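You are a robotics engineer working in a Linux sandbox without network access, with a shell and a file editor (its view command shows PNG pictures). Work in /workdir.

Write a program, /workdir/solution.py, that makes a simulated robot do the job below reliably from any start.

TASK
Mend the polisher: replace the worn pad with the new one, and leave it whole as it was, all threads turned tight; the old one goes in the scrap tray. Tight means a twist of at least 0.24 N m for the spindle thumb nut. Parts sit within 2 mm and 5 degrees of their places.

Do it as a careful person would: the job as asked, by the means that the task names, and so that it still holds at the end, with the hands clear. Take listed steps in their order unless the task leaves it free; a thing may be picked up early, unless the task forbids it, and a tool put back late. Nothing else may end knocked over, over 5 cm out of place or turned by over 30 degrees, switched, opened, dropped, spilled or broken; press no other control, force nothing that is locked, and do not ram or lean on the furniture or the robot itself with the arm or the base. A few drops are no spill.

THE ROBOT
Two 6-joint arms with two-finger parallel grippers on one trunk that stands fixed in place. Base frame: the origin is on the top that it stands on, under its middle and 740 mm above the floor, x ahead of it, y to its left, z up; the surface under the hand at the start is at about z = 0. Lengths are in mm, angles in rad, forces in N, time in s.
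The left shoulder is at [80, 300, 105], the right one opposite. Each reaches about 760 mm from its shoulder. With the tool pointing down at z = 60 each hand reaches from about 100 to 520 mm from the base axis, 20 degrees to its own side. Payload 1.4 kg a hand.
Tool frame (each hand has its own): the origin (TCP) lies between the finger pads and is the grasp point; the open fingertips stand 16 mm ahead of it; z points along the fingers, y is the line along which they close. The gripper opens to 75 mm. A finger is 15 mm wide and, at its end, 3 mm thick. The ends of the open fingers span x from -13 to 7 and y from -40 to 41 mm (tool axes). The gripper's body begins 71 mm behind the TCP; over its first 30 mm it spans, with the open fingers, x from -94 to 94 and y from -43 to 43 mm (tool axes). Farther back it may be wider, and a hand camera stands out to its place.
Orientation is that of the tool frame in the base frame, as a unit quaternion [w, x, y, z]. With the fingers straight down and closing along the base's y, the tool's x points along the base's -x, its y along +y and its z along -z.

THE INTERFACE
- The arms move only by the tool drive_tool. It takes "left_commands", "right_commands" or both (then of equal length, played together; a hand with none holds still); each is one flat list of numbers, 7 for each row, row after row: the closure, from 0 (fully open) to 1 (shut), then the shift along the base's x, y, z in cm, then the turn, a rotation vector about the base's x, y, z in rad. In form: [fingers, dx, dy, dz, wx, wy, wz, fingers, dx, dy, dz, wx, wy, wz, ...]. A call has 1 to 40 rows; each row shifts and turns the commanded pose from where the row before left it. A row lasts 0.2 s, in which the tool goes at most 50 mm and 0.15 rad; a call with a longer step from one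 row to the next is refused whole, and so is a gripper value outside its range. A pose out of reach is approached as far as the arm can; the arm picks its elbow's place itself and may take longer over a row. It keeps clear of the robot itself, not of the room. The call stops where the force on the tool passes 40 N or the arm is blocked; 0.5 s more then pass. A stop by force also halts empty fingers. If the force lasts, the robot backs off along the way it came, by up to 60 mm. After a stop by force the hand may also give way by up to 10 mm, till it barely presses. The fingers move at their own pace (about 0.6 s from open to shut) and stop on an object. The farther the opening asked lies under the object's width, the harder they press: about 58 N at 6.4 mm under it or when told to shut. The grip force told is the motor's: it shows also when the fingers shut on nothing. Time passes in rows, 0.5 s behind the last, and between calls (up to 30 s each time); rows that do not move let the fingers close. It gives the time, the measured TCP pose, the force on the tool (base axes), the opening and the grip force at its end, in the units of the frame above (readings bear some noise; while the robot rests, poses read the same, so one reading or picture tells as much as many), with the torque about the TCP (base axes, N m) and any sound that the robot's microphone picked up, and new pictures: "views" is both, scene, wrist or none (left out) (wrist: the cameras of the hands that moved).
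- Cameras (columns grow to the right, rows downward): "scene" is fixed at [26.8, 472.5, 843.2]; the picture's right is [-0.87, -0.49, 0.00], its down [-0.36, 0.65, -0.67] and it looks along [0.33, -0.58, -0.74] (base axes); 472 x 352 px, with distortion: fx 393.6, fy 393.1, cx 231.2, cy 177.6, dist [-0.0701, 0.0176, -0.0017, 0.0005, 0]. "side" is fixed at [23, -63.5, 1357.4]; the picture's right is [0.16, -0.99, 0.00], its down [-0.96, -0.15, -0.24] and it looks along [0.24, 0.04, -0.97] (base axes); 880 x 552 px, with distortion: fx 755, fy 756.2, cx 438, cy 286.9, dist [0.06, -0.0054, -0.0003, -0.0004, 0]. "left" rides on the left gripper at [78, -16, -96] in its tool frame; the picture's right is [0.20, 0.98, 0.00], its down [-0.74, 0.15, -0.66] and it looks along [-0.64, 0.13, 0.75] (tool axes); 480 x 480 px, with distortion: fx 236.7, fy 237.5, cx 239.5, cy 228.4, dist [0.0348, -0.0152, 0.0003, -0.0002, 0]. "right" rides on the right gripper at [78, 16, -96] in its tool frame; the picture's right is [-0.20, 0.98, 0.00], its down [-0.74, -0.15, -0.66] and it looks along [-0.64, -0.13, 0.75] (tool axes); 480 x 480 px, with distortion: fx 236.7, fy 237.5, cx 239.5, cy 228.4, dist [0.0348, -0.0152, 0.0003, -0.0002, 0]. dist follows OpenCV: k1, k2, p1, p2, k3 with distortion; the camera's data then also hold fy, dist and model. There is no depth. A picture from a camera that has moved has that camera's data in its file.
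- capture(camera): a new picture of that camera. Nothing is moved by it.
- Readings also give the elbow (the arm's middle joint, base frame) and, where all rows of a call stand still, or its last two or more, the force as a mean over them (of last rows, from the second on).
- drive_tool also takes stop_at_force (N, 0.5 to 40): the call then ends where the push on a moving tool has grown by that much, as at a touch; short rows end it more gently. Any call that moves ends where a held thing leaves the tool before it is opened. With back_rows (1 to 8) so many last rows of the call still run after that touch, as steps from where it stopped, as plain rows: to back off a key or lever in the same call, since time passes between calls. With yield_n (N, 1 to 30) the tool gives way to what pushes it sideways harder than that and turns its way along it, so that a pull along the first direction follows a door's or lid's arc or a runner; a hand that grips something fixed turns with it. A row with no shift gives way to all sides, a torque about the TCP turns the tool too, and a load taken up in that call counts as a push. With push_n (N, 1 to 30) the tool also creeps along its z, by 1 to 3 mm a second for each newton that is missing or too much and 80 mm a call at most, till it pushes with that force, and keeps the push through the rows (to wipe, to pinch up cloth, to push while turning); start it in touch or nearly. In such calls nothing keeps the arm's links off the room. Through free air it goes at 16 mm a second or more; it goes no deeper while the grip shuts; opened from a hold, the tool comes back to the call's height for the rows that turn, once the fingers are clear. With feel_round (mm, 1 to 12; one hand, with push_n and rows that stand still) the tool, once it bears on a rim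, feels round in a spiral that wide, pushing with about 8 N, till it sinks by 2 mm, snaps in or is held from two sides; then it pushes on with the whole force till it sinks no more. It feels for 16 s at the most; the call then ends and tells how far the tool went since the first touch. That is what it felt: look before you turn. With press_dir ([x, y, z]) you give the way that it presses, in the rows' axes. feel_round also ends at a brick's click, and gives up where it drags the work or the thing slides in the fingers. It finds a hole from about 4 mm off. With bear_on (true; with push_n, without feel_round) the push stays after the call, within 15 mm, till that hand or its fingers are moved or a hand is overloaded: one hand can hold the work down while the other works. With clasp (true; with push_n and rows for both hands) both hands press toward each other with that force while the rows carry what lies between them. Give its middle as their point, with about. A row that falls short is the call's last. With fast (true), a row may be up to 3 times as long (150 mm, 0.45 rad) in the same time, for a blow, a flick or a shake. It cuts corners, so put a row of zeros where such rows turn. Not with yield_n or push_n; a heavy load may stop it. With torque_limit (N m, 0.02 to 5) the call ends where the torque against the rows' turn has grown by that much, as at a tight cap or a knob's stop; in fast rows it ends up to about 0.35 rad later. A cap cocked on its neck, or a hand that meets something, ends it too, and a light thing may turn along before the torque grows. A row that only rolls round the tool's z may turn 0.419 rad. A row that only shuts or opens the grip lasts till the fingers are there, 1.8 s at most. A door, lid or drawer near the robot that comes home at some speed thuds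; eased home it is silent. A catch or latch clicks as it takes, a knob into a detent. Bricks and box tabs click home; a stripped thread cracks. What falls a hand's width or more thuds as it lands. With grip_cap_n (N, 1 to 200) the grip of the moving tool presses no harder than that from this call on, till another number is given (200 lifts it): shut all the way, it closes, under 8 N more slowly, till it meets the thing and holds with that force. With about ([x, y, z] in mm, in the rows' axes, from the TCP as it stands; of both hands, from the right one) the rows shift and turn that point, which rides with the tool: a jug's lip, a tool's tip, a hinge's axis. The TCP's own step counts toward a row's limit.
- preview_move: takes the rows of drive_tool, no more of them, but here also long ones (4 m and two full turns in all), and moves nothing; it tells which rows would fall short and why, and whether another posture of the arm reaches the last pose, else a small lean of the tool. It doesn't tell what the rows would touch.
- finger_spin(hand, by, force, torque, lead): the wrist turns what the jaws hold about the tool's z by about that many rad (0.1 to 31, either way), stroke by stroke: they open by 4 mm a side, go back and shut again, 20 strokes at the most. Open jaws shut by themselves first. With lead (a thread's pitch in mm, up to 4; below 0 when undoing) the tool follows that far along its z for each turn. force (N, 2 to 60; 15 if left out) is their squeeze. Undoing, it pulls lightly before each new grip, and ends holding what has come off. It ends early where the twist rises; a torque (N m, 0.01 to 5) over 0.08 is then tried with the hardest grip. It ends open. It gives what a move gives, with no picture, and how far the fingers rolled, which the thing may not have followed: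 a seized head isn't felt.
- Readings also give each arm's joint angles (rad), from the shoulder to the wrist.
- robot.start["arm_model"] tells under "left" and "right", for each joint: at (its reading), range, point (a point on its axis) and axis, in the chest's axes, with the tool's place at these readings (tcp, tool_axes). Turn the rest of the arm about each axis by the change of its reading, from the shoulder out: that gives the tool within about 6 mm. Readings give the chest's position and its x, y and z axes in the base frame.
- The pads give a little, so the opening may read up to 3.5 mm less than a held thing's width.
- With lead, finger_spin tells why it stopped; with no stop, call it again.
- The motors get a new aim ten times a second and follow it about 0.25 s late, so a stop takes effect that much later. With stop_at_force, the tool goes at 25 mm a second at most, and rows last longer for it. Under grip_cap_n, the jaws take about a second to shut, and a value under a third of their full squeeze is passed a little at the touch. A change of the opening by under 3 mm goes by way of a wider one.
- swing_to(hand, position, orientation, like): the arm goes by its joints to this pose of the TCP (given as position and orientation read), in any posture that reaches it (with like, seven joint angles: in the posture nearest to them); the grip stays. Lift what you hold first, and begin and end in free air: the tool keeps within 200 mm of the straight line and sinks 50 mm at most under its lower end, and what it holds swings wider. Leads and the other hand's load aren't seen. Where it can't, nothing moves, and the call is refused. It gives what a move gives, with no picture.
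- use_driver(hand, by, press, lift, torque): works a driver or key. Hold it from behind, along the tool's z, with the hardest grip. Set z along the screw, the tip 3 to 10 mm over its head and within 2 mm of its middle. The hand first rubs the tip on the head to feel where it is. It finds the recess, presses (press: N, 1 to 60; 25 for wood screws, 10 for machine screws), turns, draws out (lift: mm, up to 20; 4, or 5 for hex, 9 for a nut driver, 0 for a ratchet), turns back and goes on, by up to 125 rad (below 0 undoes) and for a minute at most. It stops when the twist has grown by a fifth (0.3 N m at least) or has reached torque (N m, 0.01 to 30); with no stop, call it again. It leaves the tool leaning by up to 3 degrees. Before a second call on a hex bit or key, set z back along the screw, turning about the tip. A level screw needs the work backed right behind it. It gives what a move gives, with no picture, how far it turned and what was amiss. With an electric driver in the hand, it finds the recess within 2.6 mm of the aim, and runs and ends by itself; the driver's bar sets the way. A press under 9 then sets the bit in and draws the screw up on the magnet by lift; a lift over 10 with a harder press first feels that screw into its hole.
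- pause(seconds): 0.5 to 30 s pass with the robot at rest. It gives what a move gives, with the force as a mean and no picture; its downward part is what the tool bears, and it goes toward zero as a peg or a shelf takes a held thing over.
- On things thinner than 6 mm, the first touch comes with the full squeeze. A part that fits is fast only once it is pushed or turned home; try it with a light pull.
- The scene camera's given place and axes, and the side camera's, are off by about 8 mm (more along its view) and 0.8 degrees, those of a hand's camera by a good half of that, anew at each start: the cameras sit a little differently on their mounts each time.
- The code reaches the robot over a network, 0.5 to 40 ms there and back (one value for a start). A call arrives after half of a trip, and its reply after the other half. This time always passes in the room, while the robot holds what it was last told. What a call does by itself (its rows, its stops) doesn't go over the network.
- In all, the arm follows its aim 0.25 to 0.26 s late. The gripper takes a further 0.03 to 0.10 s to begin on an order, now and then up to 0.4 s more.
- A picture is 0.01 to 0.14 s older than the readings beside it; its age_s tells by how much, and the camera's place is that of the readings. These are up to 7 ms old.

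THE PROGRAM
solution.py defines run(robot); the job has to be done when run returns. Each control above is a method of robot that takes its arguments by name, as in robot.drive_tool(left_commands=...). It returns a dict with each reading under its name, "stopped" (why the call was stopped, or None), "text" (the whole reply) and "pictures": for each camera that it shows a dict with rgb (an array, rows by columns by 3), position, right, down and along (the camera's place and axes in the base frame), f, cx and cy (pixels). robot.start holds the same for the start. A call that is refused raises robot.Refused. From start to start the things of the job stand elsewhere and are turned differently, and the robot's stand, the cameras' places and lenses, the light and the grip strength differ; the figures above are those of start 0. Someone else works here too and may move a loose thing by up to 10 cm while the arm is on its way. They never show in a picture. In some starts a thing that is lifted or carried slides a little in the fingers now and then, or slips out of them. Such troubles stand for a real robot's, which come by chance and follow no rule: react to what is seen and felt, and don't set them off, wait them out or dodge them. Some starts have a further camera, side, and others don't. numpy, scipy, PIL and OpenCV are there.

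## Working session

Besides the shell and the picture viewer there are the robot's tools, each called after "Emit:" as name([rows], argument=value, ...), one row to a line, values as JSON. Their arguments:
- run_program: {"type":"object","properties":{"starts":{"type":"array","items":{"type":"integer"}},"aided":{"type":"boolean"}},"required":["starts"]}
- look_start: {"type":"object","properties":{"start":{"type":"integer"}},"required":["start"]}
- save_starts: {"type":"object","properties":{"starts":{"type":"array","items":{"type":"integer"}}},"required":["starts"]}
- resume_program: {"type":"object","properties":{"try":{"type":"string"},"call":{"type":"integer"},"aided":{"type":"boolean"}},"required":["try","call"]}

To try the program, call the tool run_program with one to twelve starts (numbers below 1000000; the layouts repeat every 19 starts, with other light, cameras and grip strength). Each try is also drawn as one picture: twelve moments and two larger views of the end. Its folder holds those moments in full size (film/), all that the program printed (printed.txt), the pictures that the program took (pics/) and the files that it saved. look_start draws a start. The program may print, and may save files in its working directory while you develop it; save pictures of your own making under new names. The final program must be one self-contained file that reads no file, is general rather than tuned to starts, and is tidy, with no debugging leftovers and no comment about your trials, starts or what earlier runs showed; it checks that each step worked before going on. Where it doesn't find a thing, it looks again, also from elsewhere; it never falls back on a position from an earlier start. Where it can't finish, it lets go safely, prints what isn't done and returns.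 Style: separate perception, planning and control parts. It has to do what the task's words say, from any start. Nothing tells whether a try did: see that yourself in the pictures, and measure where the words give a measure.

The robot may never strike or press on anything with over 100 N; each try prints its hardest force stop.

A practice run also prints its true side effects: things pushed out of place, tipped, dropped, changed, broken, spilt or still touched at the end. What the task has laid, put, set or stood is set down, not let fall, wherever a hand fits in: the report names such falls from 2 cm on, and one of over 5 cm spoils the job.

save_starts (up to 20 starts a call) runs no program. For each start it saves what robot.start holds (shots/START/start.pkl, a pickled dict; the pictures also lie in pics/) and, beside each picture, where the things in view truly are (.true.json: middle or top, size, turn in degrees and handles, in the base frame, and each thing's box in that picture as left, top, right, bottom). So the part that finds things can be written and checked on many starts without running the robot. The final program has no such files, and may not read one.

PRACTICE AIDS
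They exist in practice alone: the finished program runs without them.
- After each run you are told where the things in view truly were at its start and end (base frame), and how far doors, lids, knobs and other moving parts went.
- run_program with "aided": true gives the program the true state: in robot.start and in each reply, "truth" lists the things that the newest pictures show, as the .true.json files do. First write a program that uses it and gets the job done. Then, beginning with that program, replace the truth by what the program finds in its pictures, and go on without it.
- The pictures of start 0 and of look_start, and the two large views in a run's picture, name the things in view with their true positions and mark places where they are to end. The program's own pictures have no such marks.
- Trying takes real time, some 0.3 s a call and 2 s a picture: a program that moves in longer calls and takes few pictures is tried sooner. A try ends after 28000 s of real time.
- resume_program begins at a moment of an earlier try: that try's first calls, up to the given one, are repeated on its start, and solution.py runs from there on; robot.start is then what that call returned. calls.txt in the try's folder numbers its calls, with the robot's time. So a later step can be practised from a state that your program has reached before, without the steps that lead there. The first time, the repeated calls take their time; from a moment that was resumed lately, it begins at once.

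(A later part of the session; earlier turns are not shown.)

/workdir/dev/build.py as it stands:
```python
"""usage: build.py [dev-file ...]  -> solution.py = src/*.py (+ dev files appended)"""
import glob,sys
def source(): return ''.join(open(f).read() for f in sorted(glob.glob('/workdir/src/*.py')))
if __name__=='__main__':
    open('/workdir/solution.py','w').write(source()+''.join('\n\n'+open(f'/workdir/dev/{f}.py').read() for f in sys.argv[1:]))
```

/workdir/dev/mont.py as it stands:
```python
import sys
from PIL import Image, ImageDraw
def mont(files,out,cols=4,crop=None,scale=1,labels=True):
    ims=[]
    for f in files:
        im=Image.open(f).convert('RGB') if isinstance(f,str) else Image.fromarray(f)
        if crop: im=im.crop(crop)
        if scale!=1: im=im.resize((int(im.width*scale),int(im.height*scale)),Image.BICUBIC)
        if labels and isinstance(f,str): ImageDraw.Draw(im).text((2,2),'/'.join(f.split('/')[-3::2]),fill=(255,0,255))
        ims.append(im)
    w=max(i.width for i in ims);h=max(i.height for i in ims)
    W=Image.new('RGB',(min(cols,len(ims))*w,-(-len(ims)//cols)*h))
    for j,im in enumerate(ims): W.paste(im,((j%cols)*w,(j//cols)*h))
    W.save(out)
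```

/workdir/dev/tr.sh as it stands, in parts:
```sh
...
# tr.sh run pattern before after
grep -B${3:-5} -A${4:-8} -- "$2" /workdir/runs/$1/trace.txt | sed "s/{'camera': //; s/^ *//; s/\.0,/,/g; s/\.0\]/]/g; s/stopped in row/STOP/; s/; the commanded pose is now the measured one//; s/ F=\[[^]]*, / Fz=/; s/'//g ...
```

Emit:
run_program(starts=[0,1,2,3,4,5,6,7,8,9,10,11], aided=true)

```text
start 0: the program ran to its end; ended at 498 s after 207 calls; force stops 0; side effects: none; picture: runs/016_start0/film.png
truly, at the start (base frame, mm): spindle polisher middle [217.0, 41.0, 58.0], turned -70.0 degrees; new pad middle [335.0, -90.0, 21.0], turned -70.0 degrees; clamp flange middle [217.0, 41.0, 97.0], turned -70.0 degrees; spindle thumb nut middle [217.0, 41.0, 109.0], turned -70.0 degrees; worn pad middle [217.0, 41.0, 81.0], turned -70.0 degrees; scrap top [475.0, 79.0, 4.0], turned 65.0 degrees; yellow plug middle [380.0, -305.0, 7.0], turned 90.0 degrees; red plug middle [380.0, -240.0, 7.0], turned 90.0 degrees; blue plug middle [380.0, -370.0, 7.0], turned 90.0 degrees; pad board middle [335.0, -90.0, 4.0], turned -70.0 degrees; scrap tray middle [475.0, 79.0, 15.0], turned 65.0 degrees; wiring chart middle [641.0, -470.0, 303.0], turned -90.0 degrees; polisher leaflet middle [641.0, 33.0, 303.0], turned -90.0 degrees
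truly, at the end (base frame, mm): spindle polisher middle [217.0, 41.0, 58.0], turned -70.0 degrees; new pad middle [335.0, -90.0, 21.0], turned -70.0 degrees; clamp flange middle [229.0, 81.0, 58.0], turned -51.0 degrees; spindle thumb nut middle [210.0, -99.0, 7.0], turned -102.0 degrees; worn pad middle [217.0, 41.0, 81.0], turned -77.0 degrees; scrap top [475.0, 79.0, 4.0], turned 65.0 degrees; yellow plug middle [380.0, -305.0, 7.0], turned 90.0 degrees; blue plug middle [380.0, -370.0, 7.0], turned 90.0 degrees; red plug middle [380.0, -240.0, 7.0], turned 90.0 degrees; pad board middle [335.0, -90.0, 4.0], turned -70.0 degrees; scrap tray middle [475.0, 79.0, 15.0], turned 65.0 degrees; wiring chart middle [641.0, -470.0, 303.0], turned -90.0 degrees
Trying again: the clamp flange slipped out of the fingers.
Trying again: the fingers didn't close on the clamp flange.
Trying again: the fingers didn't close on the clamp flange.
Giving up: no hand can get at the clamp flange.
Not done: the worn pad isn't in the scrap tray; the new pad isn't on the spindle; the clamp flange isn't on the spindle; the thumb nut isn't on the spindle; the nut hasn't been tightened.
cpu 247

start 1: the program ran to its end; ended at 322 s after 177 calls; force stops 0; side effects: none; picture: runs/016_start1/film.png
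truly, at the start (base frame, mm): spindle polisher middle [171.0, 17.0, 58.0], turned -91.0 degrees; new pad middle [143.0, -131.0, 21.0], turned -91.0 degrees; clamp flange middle [171.0, 17.0, 97.0], turned -91.0 degrees; spindle thumb nut middle [171.0, 17.0, 109.0], turned -91.0 degrees; worn pad middle [171.0, 17.0, 81.0], turned -91.0 degrees; scrap top [315.0, 160.0, 4.0], turned -90.0 degrees; red plug middle [230.0, -290.0, 7.0], turned 90.0 degrees; yellow plug middle [230.0, -355.0, 7.0], turned 90.0 degrees; scrap tray middle [315.0, 160.0, 15.0], turned -90.0 degrees; blue plug middle [230.0, -420.0, 7.0], turned 90.0 degrees; pad board middle [143.0, -131.0, 4.0], turned -91.0 degrees; polisher leaflet middle [497.0, -72.0, 303.0], turned -90.0 degrees; wiring chart middle [491.0, -520.0, 303.0], turned -90.0 degrees
truly, at the end (base frame, mm): spindle polisher middle [171.0, 17.0, 58.0], turned -91.0 degrees; new pad middle [171.0, 17.0, 81.0], turned -119.0 degrees; clamp flange middle [58.0, -25.0, 5.0], turned -159.0 degrees; spindle thumb nut middle [171.0, 145.0, 7.0], turned -22.0 degrees; worn pad middle [301.0, 161.0, 17.0], turned -17.0 degrees; red plug middle [230.0, -290.0, 7.0], turned 90.0 degrees; yellow plug middle [230.0, -355.0, 7.0], turned 90.0 degrees; blue plug middle [230.0, -420.0, 7.0], turned 90.0 degrees; scrap tray middle [315.0, 160.0, 15.0], turned -90.0 degrees; pad board middle [143.0, -131.0, 4.0], turned -91.0 degrees; wiring chart middle [491.0, -520.0, 303.0], turned -90.0 degrees; polisher leaflet middle [497.0, -72.0, 303.0], turned -90.0 degrees
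Trying again: the clamp flange slipped out of the fingers.
Trying again: the clamp flange slipped out of the fingers.
Trying again: the clamp flange slipped out of the fingers.
Giving up: no hand can get at the clamp flange.
Not done: the clamp flange isn't on the spindle; the thumb nut isn't on the spindle; the nut hasn't been tightened.
cpu 39

start 2: the program ran to its end; ended at 805 s after 500 calls; force stops 0; side effects: none; picture: runs/016_start2/film.png
truly, at the start (base frame, mm): spindle polisher middle [310.0, -19.0, 58.0], turned -114.0 degrees; new pad middle [227.0, -144.0, 21.0], turned -114.0 degrees; clamp flange middle [310.0, -19.0, 97.0], turned -114.0 degrees; spindle thumb nut middle [310.0, -19.0, 109.0], turned -114.0 degrees; worn pad middle [310.0, -19.0, 81.0], turned -114.0 degrees; scrap top [315.0, 160.0, 4.0], turned -90.0 degrees; red plug middle [230.0, -290.0, 7.0], turned 90.0 degrees; scrap tray middle [315.0, 160.0, 15.0], turned -90.0 degrees; pad board middle [227.0, -144.0, 4.0], turned -114.0 degrees; yellow plug middle [230.0, -355.0, 7.0], turned 90.0 degrees; blue plug middle [230.0, -420.0, 7.0], turned 90.0 degrees; polisher leaflet middle [491.0, 31.0, 303.0], turned -90.0 degrees; wiring chart middle [491.0, -520.0, 303.0], turned -90.0 degrees
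truly, at the end (base frame, mm): spindle polisher middle [310.0, -19.0, 58.0], turned -114.0 degrees; new pad middle [310.0, -19.0, 80.0], turned -90.0 degrees; clamp flange middle [311.0, -19.0, 97.0], turned 131.0 degrees; spindle thumb nut middle [310.0, -19.0, 109.0], turned 68.0 degrees; worn pad middle [297.0, 167.0, 17.0], turned -103.0 degrees; scrap top [315.0, 160.0, 4.0], turned -90.0 degrees; red plug middle [230.0, -290.0, 7.0], turned 90.0 degrees; yellow plug middle [230.0, -355.0, 7.0], turned 90.0 degrees; blue plug middle [230.0, -420.0, 7.0], turned 90.0 degrees; pad board middle [227.0, -144.0, 4.0], turned -114.0 degrees; scrap tray middle [315.0, 160.0, 15.0], turned -90.0 degrees; wiring chart middle [491.0, -520.0, 303.0], turned -90.0 degrees; polisher leaflet middle [491.0, 31.0, 303.0], turned -90.0 degrees
Trying again: the clamp flange slipped out of the fingers.
Trying again: the clamp flange slipped out of the fingers.
Trying again: the clamp flange slipped out of the fingers.
Trying again: the clamp flange slipped out of the fingers.
Trying again: the clamp flange slipped out of the fingers.
Trying again: the clamp flange slipped out of the fingers.
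Trying again: the clamp flange slipped out of the fingers.
Trying again: the clamp flange slipped out of the fingers.
The polisher is mended.
cpu 83

start 3: the program ran to its end; ended at 264 s after 125 calls; force stops 0; side effects: none; picture: runs/016_start3/film.png
truly, at the start (base frame, mm): spindle polisher middle [168.0, 0.0, 58.0], turned -98.0 degrees; new pad middle [238.0, -146.0, 21.0], turned -87.0 degrees; clamp flange middle [168.0, 0.0, 97.0], turned -98.0 degrees; spindle thumb nut middle [168.0, 0.0, 109.0], turned -98.0 degrees; worn pad middle [168.0, 0.0, 81.0], turned -98.0 degrees; scrap top [315.0, 160.0, 4.0], turned -90.0 degrees; red plug middle [230.0, -290.0, 7.0], turned 90.0 degrees; pad board middle [238.0, -146.0, 4.0], turned -87.0 degrees; yellow plug middle [230.0, -355.0, 7.0], turned 90.0 degrees; scrap tray middle [315.0, 160.0, 15.0], turned -90.0 degrees; blue plug middle [230.0, -420.0, 7.0], turned 90.0 degrees; polisher leaflet middle [493.0, -40.0, 303.0], turned -89.0 degrees; wiring chart middle [491.0, -520.0, 303.0], turned -90.0 degrees
truly, at the end (base frame, mm): spindle polisher middle [168.0, 0.0, 58.0], turned -98.0 degrees; new pad middle [238.0, -146.0, 21.0], turned -87.0 degrees; clamp flange middle [17.0, 145.0, 18.0], turned 123.0 degrees; spindle thumb nut middle [183.0, 134.0, 7.0], turned -35.0 degrees; worn pad middle [168.0, 0.0, 81.0], turned -98.0 degrees; scrap top [315.0, 160.0, 4.0], turned -90.0 degrees; yellow plug middle [230.0, -355.0, 7.0], turned 90.0 degrees; red plug middle [230.0, -290.0, 7.0], turned 90.0 degrees; blue plug middle [230.0, -420.0, 7.0], turned 90.0 degrees; scrap tray middle [315.0, 160.0, 15.0], turned -90.0 degrees; pad board middle [238.0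, -146.0, 4.0], turned -87.0 degrees; wiring chart middle [491.0, -520.0, 303.0], turned -90.0 degrees; polisher leaflet middle [493.0, -40.0, 303.0], turned -89.0 degrees
Trying again: the clamp flange slipped out of the fingers.
Giving up: the clamp flange is nowhere to be seen.
Not done: the worn pad isn't in the scrap tray; the new pad isn't on the spindle; the clamp flange isn't on the spindle; the thumb nut isn't on the spindle; the nut hasn't been tightened.
cpu 55

start 4: the program ran to its end; ended at 1911 s after 998 calls; force stops 0; side effects: none; picture: runs/016_start4/film.png
truly, at the start (base frame, mm): spindle polisher middle [323.0, -98.0, 58.0], turned -84.0 degrees; new pad middle [216.0, -240.0, 21.0], turned -94.0 degrees; clamp flange middle [323.0, -98.0, 97.0], turned -84.0 degrees; spindle thumb nut middle [323.0, -98.0, 109.0], turned -84.0 degrees; worn pad middle [323.0, -98.0, 81.0], turned -84.0 degrees; scrap top [315.0, 110.0, 4.0], turned -90.0 degrees; yellow plug middle [230.0, -405.0, 7.0], turned 90.0 degrees; red plug middle [230.0, -340.0, 7.0], turned 90.0 degrees; blue plug middle [230.0, -470.0, 7.0], turned 90.0 degrees; pad board middle [216.0, -240.0, 4.0], turned -94.0 degrees; scrap tray middle [315.0, 110.0, 15.0], turned -90.0 degrees; wiring chart middle [491.0, -570.0, 303.0], turned -90.0 degrees; polisher leaflet middle [491.0, -78.0, 303.0], turned -91.0 degrees
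truly, at the end (base frame, mm): spindle polisher middle [323.0, -98.0, 58.0], turned -84.0 degrees; new pad middle [323.0, -98.0, 81.0], turned -65.0 degrees; clamp flange middle [284.0, -78.0, 58.0], turned -171.0 degrees; spindle thumb nut middle [189.0, -108.0, 7.0], turned -16.0 degrees; worn pad middle [326.0, 115.0, 17.0], turned -62.0 degrees; scrap top [315.0, 110.0, 4.0], turned -90.0 degrees; red plug middle [230.0, -340.0, 7.0], turned 90.0 degrees; pad board middle [216.0, -240.0, 4.0], turned -94.0 degrees; yellow plug middle [230.0, -405.0, 7.0], turned 90.0 degrees; blue plug middle [230.0, -470.0, 7.0], turned 90.0 degrees; scrap tray middle [315.0, 110.0, 15.0], turned -90.0 degrees; polisher leaflet middle [491.0, -78.0, 303.0], turned -91.0 degrees; wiring chart middle [491.0, -570.0, 303.0], turned -90.0 degrees
Trying again: the clamp flange slipped out of the fingers.
Trying again: the clamp flange slipped out of the fingers.
Trying again: the clamp flange slipped out of the fingers.
Giving up: too many steps went wrong.
Not done: the clamp flange isn't on the spindle; the thumb nut isn't on the spindle; the nut hasn't been tightened.
cpu 505

start 5: the program ran to its end; ended at 1605 s after 714 calls; force stops 0; side effects: none; picture: runs/016_start5/film.png
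truly, at the start (base frame, mm): spindle polisher middle [284.0, -20.0, 58.0], turned -105.0 degrees; new pad middle [320.0, -208.0, 21.0], turned -93.0 degrees; clamp flange middle [284.0, -20.0, 97.0], turned -105.0 degrees; spindle thumb nut middle [284.0, -20.0, 109.0], turned -105.0 degrees; worn pad middle [284.0, -20.0, 81.0], turned -105.0 degrees; scrap top [415.0, 160.0, 4.0], turned -90.0 degrees; red plug middle [330.0, -290.0, 7.0], turned 90.0 degrees; yellow plug middle [330.0, -355.0, 7.0], turned 90.0 degrees; pad board middle [320.0, -208.0, 4.0], turned -93.0 degrees; scrap tray middle [415.0, 160.0, 15.0], turned -90.0 degrees; blue plug middle [330.0, -420.0, 7.0], turned 90.0 degrees; wiring chart middle [591.0, -520.0, 303.0], turned -90.0 degrees; polisher leaflet middle [596.0, -71.0, 303.0], turned -88.0 degrees
truly, at the end (base frame, mm): spindle polisher middle [284.0, -20.0, 58.0], turned -105.0 degrees; new pad middle [284.0, -20.0, 81.0], turned -39.0 degrees; clamp flange middle [280.0, -63.0, 58.0], turned -83.0 degrees; spindle thumb nut middle [149.0, -6.0, 7.0], turned -3.0 degrees; worn pad middle [404.0, 160.0, 17.0], turned -48.0 degrees; scrap top [415.0, 160.0, 4.0], turned -90.0 degrees; yellow plug middle [330.0, -355.0, 7.0], turned 90.0 degrees; red plug middle [330.0, -290.0, 7.0], turned 90.0 degrees; blue plug middle [330.0, -420.0, 7.0], turned 90.0 degrees; pad board middle [320.0, -208.0, 4.0], turned -93.0 degrees; scrap tray middle [415.0, 160.0, 15.0], turned -90.0 degrees; wiring chart middle [591.0, -520.0, 303.0], turned -90.0 degrees; polisher leaflet middle [596.0, -71.0, 303.0], turned -88.0 degrees
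Trying again: the clamp flange slipped out of the fingers.
Trying again: the clamp flange slipped out of the fingers.
Trying again: the clamp flange slipped out of the fingers.
Giving up: too many steps went wrong.
Not done: the clamp flange isn't on the spindle; the thumb nut isn't on the spindle; the nut hasn't been tightened.
cpu 462

start 6: the program ran to its end; ended at 1069 s after 587 calls; force stops 16, the hardest at 40 N; side effects: none; picture: runs/016_start6/film.png
truly, at the start (base frame, mm): spindle polisher middle [255.0, -23.0, 58.0], turned -94.0 degrees; new pad middle [219.0, -169.0, 21.0], turned -94.0 degrees; clamp flange middle [255.0, -23.0, 97.0], turned -94.0 degrees; spindle thumb nut middle [255.0, -23.0, 109.0], turned -94.0 degrees; worn pad middle [255.0, -23.0, 81.0], turned -94.0 degrees; scrap top [365.0, 160.0, 4.0], turned -90.0 degrees; red plug middle [280.0, -290.0, 7.0], turned 90.0 degrees; yellow plug middle [280.0, -355.0, 7.0], turned 90.0 degrees; blue plug middle [280.0, -420.0, 7.0], turned 90.0 degrees; scrap tray middle [365.0, 160.0, 15.0], turned -90.0 degrees; pad board middle [219.0, -169.0, 4.0], turned -94.0 degrees; wiring chart middle [541.0, -520.0, 303.0], turned -90.0 degrees; polisher leaflet middle [545.0, -71.0, 303.0], turned -92.0 degrees
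truly, at the end (base frame, mm): spindle polisher middle [255.0, -23.0, 58.0], turned -94.0 degrees; new pad middle [255.0, -23.0, 81.0], turned -113.0 degrees; spindle thumb nut middle [135.0, 2.0, 7.0], turned -68.0 degrees; worn pad middle [352.0, 165.0, 17.0], turned -37.0 degrees; scrap top [365.0, 160.0, 4.0], turned -90.0 degrees; red plug middle [280.0, -290.0, 7.0], turned 90.0 degrees; yellow plug middle [280.0, -355.0, 7.0], turned 90.0 degrees; blue plug middle [280.0, -420.0, 7.0], turned 90.0 degrees; pad board middle [219.0, -169.0, 4.0], turned -94.0 degrees; scrap tray middle [365.0, 160.0, 15.0], turned -90.0 degrees; wiring chart middle [541.0, -520.0, 303.0], turned -90.0 degrees; polisher leaflet middle [545.0, -71.0, 303.0], turned -92.0 degrees
right hand.
Trying again: something is in the way of the right hand.
Trying again: the right arm was stopped: stopped in row 5 (right hand): the force on the tool passed its limit at 40 N (the readings are from after the stop); the commanded pose is now the measured one.
Trying again: the right arm was stopped: stopped in row 5 (right hand): the force on the tool passed its limit at 40 N (the readings are from after the stop); the commanded pose is now the measured one.
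Trying again: something is in the way of the right hand.
Trying again: something is in the way of the right hand.
Trying again: something is in the way of the right hand.
Trying again: something is in the way of the right hand.
Trying again: something is in the way of the right hand.
Trying again: something is in the way of the right hand.
Trying again: something is in the way of the right hand.
Trying again: something is in the way of the right hand.
Trying again: something is in the way of the right hand.
Trying again: something is in the way of the right hand.
Trying again: something is in the way of the right hand.
Trying again: the right arm was stopped: stopped in row 5 (right hand): the force on the tool passed its limit at 40 N (the readings are from after the stop); the commanded pose is now the measured one.
Trying again: something is in the way of the right hand.
Trying again: something is in the way of the right hand.
Trying again: something is in the way of the right hand.
Trying again: something is in the way of the right hand.
Trying again: something is in the way of the right hand.
Trying again: something is in the way of the right hand.
Trying again: something is in the way of the right hand.
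Trying again: something is in the way of the right hand.
Trying again: something is in the way of the right hand.
Trying again: the right arm was stopped: stopped in row 5 (right hand): the force on the tool passed its limit at 40 N (the readings are from after the stop); the commanded pose is now the measured one.
Trying again: something is in the way of the right hand.
Trying again: the right arm was stopped: stopped in row 5 (right hand): the force on the tool passed its limit at 40 N (the readings are from after the stop); the commanded pose is now the measured one.
Trying again: something is in the way of the right hand.
Giving up: too many steps went wrong.
Not done: the clamp flange isn't on the spindle; the thumb nut isn't on the spindle; the nut hasn't been tightened.
cpu 366

start 7: the program ran to its end; ended at 715 s after 432 calls; force stops 0; side effects: none; picture: runs/016_start7/film.png
truly, at the start (base frame, mm): spindle polisher middle [284.0, -147.0, 58.0], turned -95.0 degrees; new pad middle [247.0, -292.0, 21.0], turned -95.0 degrees; clamp flange middle [284.0, -147.0, 97.0], turned -95.0 degrees; spindle thumb nut middle [284.0, -147.0, 109.0], turned -95.0 degrees; worn pad middle [284.0, -147.0, 81.0], turned -95.0 degrees; scrap top [365.0, 60.0, 4.0], turned -90.0 degrees; pad board middle [247.0, -292.0, 4.0], turned -95.0 degrees; red plug middle [280.0, -390.0, 7.0], turned 90.0 degrees; yellow plug middle [280.0, -455.0, 7.0], turned 90.0 degrees; blue plug middle [280.0, -520.0, 7.0], turned 90.0 degrees; scrap tray middle [365.0, 60.0, 15.0], turned -90.0 degrees; polisher leaflet middle [540.0, -138.0, 303.0], turned -91.0 degrees; wiring chart middle [541.0, -620.0, 303.0], turned -90.0 degrees
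truly, at the end (base frame, mm): spindle polisher middle [283.0, -146.0, 58.0], turned -97.0 degrees; new pad middle [283.0, -146.0, 80.0], turned -23.0 degrees; clamp flange middle [284.0, -146.0, 97.0], turned -116.0 degrees; spindle thumb nut middle [283.0, -146.0, 109.0], turned -146.0 degrees; worn pad middle [364.0, 46.0, 17.0], turned -39.0 degrees; scrap top [365.0, 60.0, 4.0], turned -90.0 degrees; pad board middle [246.0, -292.0, 4.0], turned -95.0 degrees; red plug middle [280.0, -390.0, 7.0], turned 90.0 degrees; yellow plug middle [280.0, -455.0, 7.0], turned 90.0 degrees; blue plug middle [280.0, -520.0, 7.0], turned 90.0 degrees; scrap tray middle [365.0, 60.0, 15.0], turned -90.0 degrees; polisher leaflet middle [540.0, -138.0, 303.0], turned -91.0 degrees; wiring chart middle [541.0, -620.0, 303.0], turned -90.0 degrees
Trying again: the clamp flange slipped out of the fingers.
Trying again: the clamp flange slipped out of the fingers.
Trying again: the clamp flange slipped out of the fingers.
Trying again: the clamp flange slipped out of the fingers.
Trying again: the clamp flange slipped out of the fingers.
Trying again: the clamp flange slipped out of the fingers.
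Trying again: the clamp flange slipped out of the fingers.
The polisher is mended.
cpu 83

start 8: the program ran to its end; ended at 773 s after 473 calls; force stops 0; side effects: none; picture: runs/016_start8/film.png
truly, at the start (base frame, mm): spindle polisher middle [175.0, -99.0, 58.0], turned -84.0 degrees; new pad middle [255.0, -223.0, 21.0], turned -73.0 degrees; clamp flange middle [175.0, -99.0, 97.0], turned -84.0 degrees; spindle thumb nut middle [175.0, -99.0, 109.0], turned -84.0 degrees; worn pad middle [175.0, -99.0, 81.0], turned -84.0 degrees; scrap top [315.0, 60.0, 4.0], turned -90.0 degrees; pad board middle [255.0, -223.0, 4.0], turned -73.0 degrees; red plug middle [230.0, -390.0, 7.0], turned 90.0 degrees; yellow plug middle [230.0, -455.0, 7.0], turned 90.0 degrees; polisher leaflet middle [501.0, -159.0, 303.0], turned -89.0 degrees; blue plug middle [230.0, -520.0, 7.0], turned 90.0 degrees; scrap tray middle [315.0, 60.0, 15.0], turned -90.0 degrees; wiring chart middle [491.0, -620.0, 303.0], turned -90.0 degrees
truly, at the end (base frame, mm): spindle polisher middle [175.0, -99.0, 58.0], turned -84.0 degrees; new pad middle [175.0, -99.0, 80.0], turned -124.0 degrees; clamp flange middle [175.0, -99.0, 97.0], turned -97.0 degrees; spindle thumb nut middle [175.0, -99.0, 109.0], turned -40.0 degrees; worn pad middle [302.0, 62.0, 17.0], turned -8.0 degrees; scrap top [315.0, 60.0, 4.0], turned -90.0 degrees; red plug middle [230.0, -390.0, 7.0], turned 90.0 degrees; pad board middle [255.0, -223.0, 4.0], turned -73.0 degrees; yellow plug middle [230.0, -455.0, 7.0], turned 90.0 degrees; blue plug middle [230.0, -520.0, 7.0], turned 90.0 degrees; polisher leaflet middle [501.0, -159.0, 303.0], turned -89.0 degrees; scrap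 tray middle [315.0, 60.0, 15.0], turned -90.0 degrees; wiring chart middle [491.0, -620.0, 303.0], turned -90.0 degrees
Trying again: the clamp flange slipped out of the fingers.
Trying again: the clamp flange slipped out of the fingers.
Trying again: the clamp flange slipped out of the fingers.
Trying again: the clamp flange slipped out of the fingers.
Trying again: the clamp flange slipped out of the fingers.
Trying again: the clamp flange slipped out of the fingers.
Trying again: the clamp flange slipped out of the fingers.
Trying again: the clamp flange sticks on the spindle.
The polisher is mended.
cpu 103

start 9: the program ran to its end; ended at 952 s after 537 calls; force stops 0; side effects: none; picture: runs/016_start9/film.png
truly, at the start (base frame, mm): spindle polisher middle [230.0, -5.0, 58.0], turned -88.0 degrees; new pad middle [315.0, -152.0, 21.0], turned -83.0 degrees; clamp flange middle [230.0, -5.0, 97.0], turned -88.0 degrees; spindle thumb nut middle [230.0, -5.0, 109.0], turned -88.0 degrees; worn pad middle [230.0, -5.0, 81.0], turned -88.0 degrees; scrap top [415.0, 160.0, 4.0], turned -90.0 degrees; red plug middle [330.0, -290.0, 7.0], turned 90.0 degrees; yellow plug middle [330.0, -355.0, 7.0], turned 90.0 degrees; scrap tray middle [415.0, 160.0, 15.0], turned -90.0 degrees; blue plug middle [330.0, -420.0, 7.0], turned 90.0 degrees; pad board middle [315.0, -152.0, 4.0], turned -83.0 degrees; wiring chart middle [591.0, -520.0, 303.0], turned -90.0 degrees; polisher leaflet middle [593.0, -44.0, 303.0], turned -91.0 degrees
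truly, at the end (base frame, mm): spindle polisher middle [230.0, -5.0, 58.0], turned -88.0 degrees; new pad middle [230.0, -5.0, 80.0], turned -99.0 degrees; clamp flange middle [230.0, -5.0, 97.0], turned 141.0 degrees; spindle thumb nut middle [230.0, -5.0, 109.0], turned -106.0 degrees; worn pad middle [409.0, 157.0, 17.0], turned -29.0 degrees; scrap top [415.0, 160.0, 4.0], turned -90.0 degrees; red plug middle [330.0, -290.0, 7.0], turned 90.0 degrees; yellow plug middle [330.0, -355.0, 7.0], turned 90.0 degrees; blue plug middle [330.0, -420.0, 7.0], turned 90.0 degrees; pad board middle [315.0, -152.0, 4.0], turned -83.0 degrees; scrap tray middle [415.0, 160.0, 15.0], turned -90.0 degrees; wiring chart middle [591.0, -520.0, 303.0], turned -90.0 degrees
Trying again: the clamp flange slipped out of the fingers.
Trying again: the clamp flange slipped out of the fingers.
Trying again: the clamp flange slipped out of the fingers.
Trying again: the clamp flange slipped out of the fingers.
Trying again: the clamp flange slipped out of the fingers.
Trying again: the clamp flange slipped out of the fingers.
Trying again: the clamp flange slipped out of the fingers.
The polisher is mended.
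cpu 167

start 10: the program ran to its end; ended at 769 s after 445 calls; force stops 0; side effects: none; picture: runs/016_start10/film.png
truly, at the start (base frame, mm): spindle polisher middle [287.0, 131.0, 58.0], turned -43.0 degrees; new pad middle [321.0, -121.0, 21.0], turned -94.0 degrees; clamp flange middle [287.0, 131.0, 97.0], turned -43.0 degrees; spindle thumb nut middle [287.0, 131.0, 109.0], turned -43.0 degrees; worn pad middle [287.0, 131.0, 81.0], turned -43.0 degrees; scrap top [465.0, 110.0, 4.0], turned -90.0 degrees; red plug middle [380.0, -340.0, 7.0], turned 90.0 degrees; yellow plug middle [380.0, -405.0, 7.0], turned 90.0 degrees; blue plug middle [380.0, -470.0, 7.0], turned 90.0 degrees; pad board middle [321.0, -121.0, 4.0], turned -94.0 degrees; scrap tray middle [465.0, 110.0, 15.0], turned -90.0 degrees; polisher leaflet middle [642.0, -90.0, 303.0], turned -91.0 degrees; wiring chart middle [641.0, -570.0, 303.0], turned -90.0 degrees
truly, at the end (base frame, mm): spindle polisher middle [287.0, 131.0, 58.0], turned -43.0 degrees; new pad middle [287.0, 131.0, 80.0], turned -83.0 degrees; clamp flange middle [288.0, 131.0, 97.0], turned 131.0 degrees; spindle thumb nut middle [287.0, 131.0, 109.0], turned -59.0 degrees; worn pad middle [448.0, 108.0, 17.0], turned 14.0 degrees; scrap top [465.0, 110.0, 4.0], turned -90.0 degrees; red plug middle [380.0, -340.0, 7.0], turned 90.0 degrees; yellow plug middle [380.0, -405.0, 7.0], turned 90.0 degrees; blue plug middle [380.0, -470.0, 7.0], turned 90.0 degrees; pad board middle [321.0, -121.0, 4.0], turned -94.0 degrees; scrap tray middle [465.0, 110.0, 15.0], turned -90.0 degrees
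Trying again: the clamp flange slipped out of the fingers.
Trying again: the clamp flange slipped out of the fingers.
Trying again: the clamp flange slipped out of the fingers.
Trying again: the clamp flange slipped out of the fingers.
Trying again: the clamp flange slipped out of the fingers.
Trying again: the clamp flange slipped out of the fingers.
Trying again: the clamp flange slipped out of the fingers.
The polisher is mended.
cpu 183

start 11: the program ran to its end; ended at 493 s after 272 calls; force stops 0; side effects: none; picture: runs/016_start11/film.png
truly, at the start (base frame, mm): spindle polisher middle [182.0, 105.0, 58.0], turned -79.0 degrees; new pad middle [185.0, -45.0, 21.0], turned -79.0 degrees; clamp flange middle [182.0, 105.0, 97.0], turned -79.0 degrees; spindle thumb nut middle [182.0, 105.0, 109.0], turned -79.0 degrees; worn pad middle [182.0, 105.0, 81.0], turned -79.0 degrees; scrap top [265.0, 260.0, 4.0], turned -90.0 degrees; scrap tray middle [265.0, 260.0, 15.0], turned -90.0 degrees; wiring chart middle [441.0, -420.0, 303.0], turned -90.0 degrees; blue plug middle [180.0, -320.0, 7.0], turned 90.0 degrees; yellow plug middle [180.0, -255.0, 7.0], turned 90.0 degrees; red plug middle [180.0, -190.0, 7.0], turned 90.0 degrees; polisher leaflet middle [447.0, 59.0, 303.0], turned -90.0 degrees
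truly, at the end (base frame, mm): spindle polisher middle [182.0, 105.0, 58.0], turned -79.0 degrees; new pad middle [182.0, 105.0, 81.0], turned -92.0 degrees; clamp flange middle [145.0, 95.0, 69.0], turned -80.0 degrees; spindle thumb nut middle [178.0, 439.0, 7.0], turned 14.0 degrees; worn pad middle [243.0, 266.0, 17.0], turned -25.0 degrees; scrap top [265.0, 260.0, 4.0], turned -90.0 degrees; blue plug middle [180.0, -320.0, 7.0], turned 90.0 degrees; yellow plug middle [180.0, -255.0, 7.0], turned 90.0 degrees; scrap tray middle [265.0, 260.0, 15.0], turned -90.0 degrees; red plug middle [180.0, -190.0, 7.0], turned 90.0 degrees; wiring chart middle [441.0, -420.0, 303.0], turned -90.0 degrees; pad board middle [185.0, -45.0, 4.0], turned -79.0 degrees; polisher leaflet middle [447.0, 59.0, 303.0], turned -90.0 degrees
Trying again: the clamp flange slipped out of the fingers.
Trying again: the clamp flange slipped out of the fingers.
Trying again: the clamp flange slipped out of the fingers.
Trying again: the clamp flange slipped out of the fingers.
Giving up: the clamp flange is nowhere to be seen.
Not done: the clamp flange isn't on the spindle; the thumb nut isn't on the spindle; the nut hasn't been tightened.
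cpu 134
```

```bash
cd /workdir; for s in 0 1 2 3 4 5 6 7 8 9 10 11; do echo "--- $s"; grep DROP runs/016_start$s/trace.txt | cut -c1-130; done
```

```text
--- 0
DROP clamp flange row 1/7 #99 at [223.  82.  59.] local [-36.5  19.7  59. ] d 41 tilt 10
--- 1
DROP clamp flange row 1/6 #99 at [119.  56.  56.] local [-38.1 -52.7  56. ] d 65 tilt 180
DROP clamp flange row 6/7 #150 at [126.  48.  56.] local [-30.2 -45.5  56. ] d 55 tilt 0
DROP clamp flange row 8/10 #171 at [ 58. -25.   5.] local [  44.  -112.2    5. ] d 121 tilt 0
--- 2
DROP clamp flange row 1/10 #147 at [242. -25.  56.] local [ 33.1 -59.7  56. ] d 68 tilt 0
DROP clamp flange row 0/3 #204 at [242. -25.  56.] local [ 33.1 -59.7  56. ] d 68 tilt 0
DROP clamp flange row 0/4 #221 at [241. -26.  56.] local [ 34.5 -60.2  56. ] d 69 tilt 0
DROP clamp flange row 7/9 #251 at [147.  51.   5.] local [   2.3 -177.4    5. ] d 177 tilt 180
DROP clamp flange row 5/6 #271 at [272. -29.  59.] local [ 24.6 -30.6  59. ] d 39 tilt 169
DROP clamp flange row 7/10 #288 at [57. 52.  5.] local [  38. -260.    5.] d 263 tilt 0
DROP clamp flange row 10/13 #319 at [250.  -3.  56.] local [  9.8 -61.3  56. ] d 62 tilt 0
--- 3
DROP clamp flange row 1/12 #99 at [ 17. 145.  18.] local [-122.6 -169.7   18. ] d 209 tilt 90
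--- 4
DROP clamp flange row 1/10 #151 at [258. -57.  56.] local [-47.6 -60.4  56. ] d 77 tilt 180
DROP clamp flange row 3/7 #216 at [284. -79.  58.] local [-23.  -36.8  58. ] d 43 tilt 171
DROP clamp flange row 0/4 #252 at [284. -78.  58.] local [-24.  -36.7  58. ] d 44 tilt 170
--- 5
DROP clamp flange row 2/5 #121 at [ 225. -117.    5.] local [109.  -31.9   5. ] d 114 tilt 180
DROP clamp flange row 26/31 #177 at [280. -63.  58.] local [42.6  7.3 58. ] d 43 tilt 170
--- 6
DROP clamp flange row 2/8 #97 at [163. -37.   5.] local [ 20.4 -90.8   5. ] d 93 tilt 0
--- 7
DROP clamp flange row 2/5 #97 at [278. -45.   5.] local [-101.1  -14.9    5. ] d 102 tilt 180
DROP clamp flange row 1/5 #164 at [284. -58.   5.] local [-88.7  -7.8   5. ] d 89 tilt 180
DROP clamp flange row 0/6 #187 at [283. -56.   5.] local [-90.6  -8.9   5. ] d 91 tilt 180
DROP clamp flange row 2/5 #211 at [ 288. -103.   58.] local [-44.2   0.1  58. ] d 44 tilt 171
DROP clamp flange row 7/8 #242 at [228. -84.  56.] local [-57.9 -61.3  56. ] d 84 tilt 180
DROP clamp flange row 8/10 #261 at [262. -91.  56.] local [-53.9 -26.8  56. ] d 60 tilt 180
DROP clamp flange row 8/10 #280 at [ 269. -103.   58.] local [-42.5 -18.8  58. ] d 46 tilt 171
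--- 8
DROP clamp flange row 0/5 #97 at [175. -99.  98.] local [ 0.  0. 98.] d 0 tilt 0
DROP clamp flange row 1/5 #113 at [146. 159.   5.] local [-259.6   -1.9    5. ] d 260 tilt 180
DROP clamp flange row 7/9 #187 at [183. -46.  56.] local [-51.9  13.5  56. ] d 54 tilt 0
DROP clamp flange row 2/4 #211 at [174. -40.  56.] local [-58.8   5.2  56. ] d 59 tilt 0
DROP clamp flange row 0/4 #230 at [176. -40.  56.] local [-58.6   7.2  56. ] d 59 tilt 0
DROP clamp flange row 1/4 #249 at [174. -43.  56.] local [-55.8   4.9  56. ] d 56 tilt 0
DROP clamp flange row 1/4 #272 at [172. -56.  58.] local [-43.1   1.5  58. ] d 43 tilt 10
--- 9
DROP clamp flange row 3/6 #105 at [198. -96.   5.] local [ 89.8 -35.2   5. ] d 96 tilt 0
DROP clamp flange row 1/6 #170 at [ 200. -105.    5.] local [ 98.9 -33.5   5. ] d 104 tilt 0
DROP clamp flange row 0/4 #197 at [199. -98.   5.] local [ 91.9 -34.2   5. ] d 98 tilt 0
DROP clamp flange row 3/6 #224 at [218. -64.  56.] local [ 58.5 -14.1  56. ] d 60 tilt 0
DROP clamp flange row 4/7 #244 at [221. -69.  56.] local [ 63.6 -11.2  56. ] d 65 tilt 180
DROP clamp flange row 4/5 #265 at [205. -43.  58.] local [ 37.1 -26.3  58. ] d 45 tilt 171
DROP clamp flange row 0/8 #347 at [206. -43.  58.] local [ 37.1 -25.3  58. ] d 45 tilt 171
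--- 10
DROP clamp flange row 1/5 #96 at [371. 201.   5.] local [ 13.7 108.5   5. ] d 109 tilt 0
DROP clamp flange row 13/17 #177 at [281. 187.  56.] local [-42.6  36.9  56. ] d 56 tilt 0
DROP clamp flange row 16/17 #192 at [431. 304.   5.] local [-12.7 224.7   5. ] d 225 tilt 0
DROP clamp flange row 10/11 #208 at [329. 133.  58.] local [29.4 30.1 58. ] d 42 tilt 10
DROP clamp flange row 4/7 #254 at [329. 139.  58.] local [25.3 34.5 58. ] d 43 tilt 10
DROP clamp flange row 2/8 #297 at [342. 147.  56.] local [29.3 49.2 56. ] d 57 tilt 180
DROP clamp flange row 9/10 #312 at [297. 206.  56.] local [-43.8  61.7  56. ] d 76 tilt 180
--- 11
DROP clamp flange row 1/12 #125 at [ 58. 102.   5.] local [ -20.7 -122.3    5. ] d 124 tilt 180
DROP clamp flange row 1/10 #190 at [ 82. 110.   5.] local [-24.  -97.2   5. ] d 100 tilt 180
DROP clamp flange row 2/6 #213 at [ 94. 108.   5.] local [-19.7 -85.8   5. ] d 88 tilt 0
DROP clamp flange row 7/11 #239 at [145.  95.  69.] local [  2.8 -38.2  69. ] d 38 tilt 90
```

```bash
cd /workdir; cat dev/spy.py | head -40; cat dev/pics.py; cat dev/rp.py
```

```text
# ---- dev only: logging, replay of an earlier try's calls
import pickle as _pk, traceback as _tb, functools as _ft, time as _time, os as _os
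np.set_printoptions(precision=1, suppress=True, linewidth=200)
_LOG=[]; _TXT=[]; REPLAY=globals().get('REPLAY')
def say(*a): _TXT.append(' '.join(str(x) for x in a))
class Spy:
    def __init__(s,robot):
        s.r=robot; s.Refused=getattr(robot,'Refused',RuntimeError); s.start=robot.start; s.old=[]; s.truth={}; s.t=0
        if REPLAY:
            L=_pk.load(open(f'/workdir/runs/{REPLAY[0]}/log.pkl','rb')); s.start=L[0][2]; s.old=L[1:REPLAY[1]+1]
        _LOG.append(('start',{},s.start))
    def __getattr__(s,name):
        def call(**k):
            if s.old:
                n,_,o=s.old.pop(0); assert n==name,(len(_LOG),n,name)
            else: o=getattr(s.r,name)(**k)
            _LOG.append((name,k,o)); s.t=o.get('time_s',s.t)
            for t in o.get('truth',[]): s.truth[t['name']]=t
            if name=='drive_tool':
                h='left' if 'left_commands' in k else 'right'; R=np.reshape(k[h+'_commands'],(-1,7))
                say(f"      #{len(_LOG)-1} t={s.t} {h[0]} n={len(R)} c={R[0,0]:.2f} d={R[:,1:4].sum(0)*10} w={R[:,6].sum():.2f} p={o[h+'_position']} F={o[h+'_ft_force']} Mz={o[h+'_moment'][2]} W={o[h+'_width']}",o['stopped'] or '',*[l for l in o['text'].split('\n') if not l.startswith(('left','right','chest','time','stopped'))],*[f"nut {t['centre'][2]}/{t['yaw']}" for t in o.get('truth',[]) if t['name']=='spindle thumb nut' and abs(R[:,6].sum())>0.03])
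            else: say(f"      #{len(_LOG)-1} {name} {k}",[(t['name'][-5:],t['centre'],t['tilt']) for t in o.get('truth',[]) if t['name'] in('spindle thumb nut','clamp flange','worn pad','new pad')] or '')
            return o
        return call
def _short(v):
    if isinstance(v,Part) or isinstance(v,Block): return v.name
    if isinstance(v,Arm): return v.side
    if isinstance(v,Pick): return f"<{v.side} c{v.cost:.1f} tilt{np.arccos(min(1,-v.hold[2,2])):.2f} {v.yaw:.1f}>"
    if isinstance(v,Stroke): return f"<{v.side} tilt{np.arccos(min(1,-v.hold[2,2])):.2f} {v.yaws[0]:.1f}..{v.yaws[-1]:.1f}>"
    if type(v) is tuple: return ' '.join(map(_short,v))
    if isinstance(v,np.ndarray): return str(v) if v.size<=6 else (str(v[:3,3]) if v.shape==(4,4) else '')
    if isinstance(v,(float,np.floating)): return f'{v:.2f}'
    if isinstance(v,(int,str,bool,np.bool_)) or v is None: return str(v)
    return ''
def _wrap(cls,name,pre=False,extra=None):
    if not hasattr(cls,name): return
    f=getattr(cls,name)
    @_ft.wraps(f)
    def g(s,*a,**k):
        if pre: say(f'== {name}',*map(_short,a))
"""pics.py out cols run:idx,idx ... -> montage of logged captures"""
import sys,pickle; sys.path.insert(0,'/workdir/dev')
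from mont import mont
ims=[]
for a in sys.argv[3:]:
    r,ix=a.split(':'); L=pickle.load(open(f'/workdir/runs/{r}/log.pkl','rb'))
    for i in ix.split(','):
        n,k,o=L[int(i)]; ims.append(o['pictures'][k['camera']]['rgb'])
mont(ims,'/tmp/m.png',cols=int(sys.argv[1]),scale=float(sys.argv[2]))
"""offline replay: G,job=replay(run,n) -> program globals and Job after n logged calls (old=True: the run's own solution.py)"""
import sys,pickle; sys.path.insert(0,'/workdir/dev')
import build, numpy as np
np.set_printoptions(precision=2,suppress=True,linewidth=200)
class Stop(BaseException): pass
class Fake:
    Refused=RuntimeError
    def __init__(s,L,n): s.L,s.i,s.n,s.start=L,0,n,L[0][2]
    def __getattr__(s,name):
        def call(**k):
            s.i+=1
            if s.i>s.n or s.i>=len(s.L): raise Stop
            if s.L[s.i][0]!=name: print('diverged at',s.i); raise Stop
            return s.L[s.i][2]
        return call
def log(run): return pickle.load(open(f'/workdir/runs/{run}/log.pkl','rb'))
def replay(run,n,old=False,hook=None):
    src=open(f'/workdir/runs/{run}/solution.py').read().split('# ---- dev only')[0] if old else build.source()
    G={'__name__':'sol'}; exec(compile(src,'sol','exec'),G)
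    fake=Fake(log(run),n); job=G['Job'](fake)
    if hook: hook(G,job,fake)
    try: job.mend()
    except Stop: pass
    except G['Unfinished'] as e: print('unfinished',e)
    return G,job
```

```bash
cd /workdir; f(){ sed "s/{'camera': //; s/^ *//; s/\.0,/,/g; s/\.0\]/]/g; s/stopped in row/STOP/; s/; the commanded pose is now the measured one//; s/ F=\[[^]]*, / Fz=/; s/'//g"; }; echo ---0; sed -n '/DROP/,$p' runs/016_start0/trace.txt | f | grep -v "^#" | grep -v "observe" | cut -c1-130 | awk '{k=$1" "$2" "$3; if(k=="sight clamp flange" && p==k){n++} else print; p=k}' | head -60; echo ---4;  sed -n '/DROP.*#252/,$p' runs/016_start4/trace.txt | f | grep -v "^#" | grep -v "observe" | cut -c1-130 | head -30; echo ---5;  sed -n '/DROP.*#177/,$p' runs/016_start5/trace.txt | f | grep -v "^#" | grep -v "observe" | cut -c1-130 | head -24
```

```text
---0
DROP clamp flange row 1/7 #99 at [223.  82.  59.] local [-36.5  19.7  59. ] d 41 tilt 10
== recover 
== find clamp flange
on_spindle clamp flange  -> False share 0.88 z 0.0
sight clamp flange  [260.   0.   0.] 480 -> 0.30 [234.7  73.7  52.8] 
on_spindle clamp flange  -> False share 0.85 z 0.0
sight clamp flange  [260.   0.   0.] 480 -> 0.27 [236.3  73.6  51.6] 
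on_spindle clamp flange  -> False share 0.85 z 0.0
sight clamp flange  [260.   0.   0.] 480 -> 0.28 [234.2  73.6  52.6] 
on_spindle clamp flange  -> False share 0.96 z 0.0
sight clamp flange  [260.   0.   0.] 480 -> 0.00 None 
on_spindle clamp flange  -> False share 1.00 z 0.0
sight clamp flange  [260.   0.   0.] 480 -> 0.00 None 
on_spindle clamp flange  -> False share 0.87 z 0.0
sight clamp flange  [260.   0.   0.] 480 -> 0.33 [234.1  74.2  52.5] 
on_spindle clamp flange  -> False share 1.00 z 0.0
sight clamp flange  [260.   0.   0.] 480 -> 0.00 None 
== withdraw
on_spindle clamp flange  -> False share 0.50 z 0.0
sight clamp flange  [260.   0.   0.] 480 -> 0.00 None 
on_spindle clamp flange  -> False share 0.00 z 0.0
sight clamp flange  [260.   0.   0.] 480 -> 0.00 None 
on_spindle clamp flange  -> False share 0.84 z 0.0
sight clamp flange  [260.   0.   0.] 480 -> 0.27 [237.3  74.2  51.1] 
on_spindle clamp flange  -> False share 0.00 z 0.0
sight clamp flange  [260.   0.   0.] 480 -> 0.00 None 
on_spindle clamp flange  -> False share 1.00 z 0.0
sight clamp flange  [260.   0.   0.] 480 -> 0.00 None 
on_spindle clamp flange  -> False share 1.00 z 0.0
sight clamp flange  [260.   0.   0.] 480 -> 0.00 None 
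on_spindle clamp flange  -> False share 0.96 z 0.0
sight clamp flange  [260.   0.   0.] 480 -> 0.00 None 
sight_leaning clamp flange  [179.1 162.6   0. ] -> [229.7  83.   66.5] 
== lay_flat clamp flange
tip_over clamp flange [229.7  83.   66.5] -> <left c1.0 tilt0.60 5.0> [ 1.   0.  28.1] 
== withdraw
settle [225.5  95.2  79.4] -> None miss [-0.6  1.  -0.1  0.1  0.1  0.1]
shut_on clamp flange -> False low 59.8
!! lay_flat Mishap("the fingers didnt close on the clamp flange")
== recover 
== find clamp flange
on_spindle clamp flange  -> False share 0.88 z 0.0
sight clamp flange  [260.   0.   0.] 480 -> 0.34 [238.6  72.6  52.2] 
on_spindle clamp flange  -> False share 0.86 z 0.0
sight clamp flange  [260.   0.   0.] 480 -> 0.26 [239.8  72.7  51.5] 
on_spindle clamp flange  -> False share 0.85 z 0.0
sight clamp flange  [260.   0.   0.] 480 -> 0.30 [237.9  73.   52.7] 
on_spindle clamp flange  -> False share 1.00 z 0.0
sight clamp flange  [260.   0.   0.] 480 -> 0.00 None 
on_spindle clamp flange  -> False share 1.00 z 0.0
sight clamp flange  [260.   0.   0.] 480 -> 0.00 None 
on_spindle clamp flange  -> False share 0.87 z 0.0
sight clamp flange  [260.   0.   0.] 480 -> 0.31 [238.1  72.9  52.4] 
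on_spindle clamp flange  -> False share 1.00 z 0.0
sight clamp flange  [260.   0.   0.] 480 -> 0.00 None 
== withdraw
on_spindle clamp flange  -> False share 1.00 z 0.0
sight clamp flange  [260.   0.   0.] 480 -> 0.00 None 
on_spindle clamp flange  -> False share 0.00 z 0.0
sight clamp flange  [260.   0.   0.] 480 -> 0.00 None 
---4
DROP clamp flange row 0/4 #252 at [284. -78.  58.] local [-24.  -36.7  58. ] d 44 tilt 170
== recover 
== find clamp flange
== withdraw
on_spindle clamp flange  -> False share 0.90 z 0.0
sight clamp flange  [260.   0.   0.] 480 -> 0.44 [285.4 -78.9  51.4] 
== pick clamp flange
pick clamp flange [285.4 -78.9  51.4]  -> <left c2.4 tilt0.60 -0.4> 
pick clamp flange [285.4 -78.9  51.4]  -3.55 -> None 
== withdraw
sight clamp flange  [285.4 -78.9  51.4] 125 -> 0.22 [284.6 -79.8  53.4] 
== find clamp flange
== withdraw
on_spindle clamp flange  -> False share 0.88 z 0.0
sight clamp flange  [260.   0.   0.] 480 -> 0.27 [285.  -79.4  52. ] 
on_spindle clamp flange  -> False share 0.90 z 0.0
sight clamp flange  [260.   0.   0.] 480 -> 0.36 [285.1 -78.   51. ] 
on_spindle clamp flange  -> False share 0.89 z 0.0
sight clamp flange  [260.   0.   0.] 480 -> 0.33 [284.4 -79.7  53.2] 
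on_spindle clamp flange  -> False share 0.89 z 0.0
sight clamp flange  [260.   0.   0.] 480 -> 0.21 [286.5 -78.1  51.3] 
on_spindle clamp flange  -> False share 0.90 z 0.0
sight clamp flange  [260.   0.   0.] 480 -> 0.47 [285.8 -79.   52. ] 
== pick clamp flange
pick clamp flange [285.8 -79.   52. ]  -> <left c2.4 tilt0.60 -0.4> 
pick clamp flange [285.8 -79.   52. ]  -3.56 -> None 
== withdraw
sight clamp flange  [285.8 -79.   52. ] 125 -> 0.19 [285.1 -79.6  53.2] 
== find clamp flange
== withdraw
---5
DROP clamp flange row 26/31 #177 at [280. -63.  58.] local [42.6  7.3 58. ] d 43 tilt 170
== recover 
== find clamp flange
on_spindle clamp flange  -> False share 0.89 z 0.0
sight clamp flange  [260.   0.   0.] 480 -> 0.42 [281.5 -60.8  52.3] 
== pick clamp flange
pick clamp flange [281.5 -60.8  52.3]  -> <left c2.0 tilt0.20 -1.6> 
pick clamp flange [281.5 -60.8  52.3]  -3.97 -> None 
== withdraw
sight clamp flange  [281.5 -60.8  52.3] 125 -> 0.00 None 
== find clamp flange
== withdraw
on_spindle clamp flange  -> False share 0.89 z 0.0
sight clamp flange  [260.   0.   0.] 480 -> 0.32 [282.  -61.   52.5] 
on_spindle clamp flange  -> False share 0.90 z 0.0
sight clamp flange  [260.   0.   0.] 480 -> 0.28 [281.5 -62.   53.1] 
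on_spindle clamp flange  -> False share 0.88 z 0.0
sight clamp flange  [260.   0.   0.] 480 -> 0.58 [283.5 -61.3  51.2] 
== pick clamp flange
pick clamp flange [283.5 -61.3  51.2]  -> <left c2.0 tilt0.20 -1.4> 
pick clamp flange [283.5 -61.3  51.2]  -3.98 -> None 
== withdraw
sight clamp flange  [283.5 -61.3  51.2] 125 -> 0.19 [282.  -61.2  51.5] 
== find clamp flange
```

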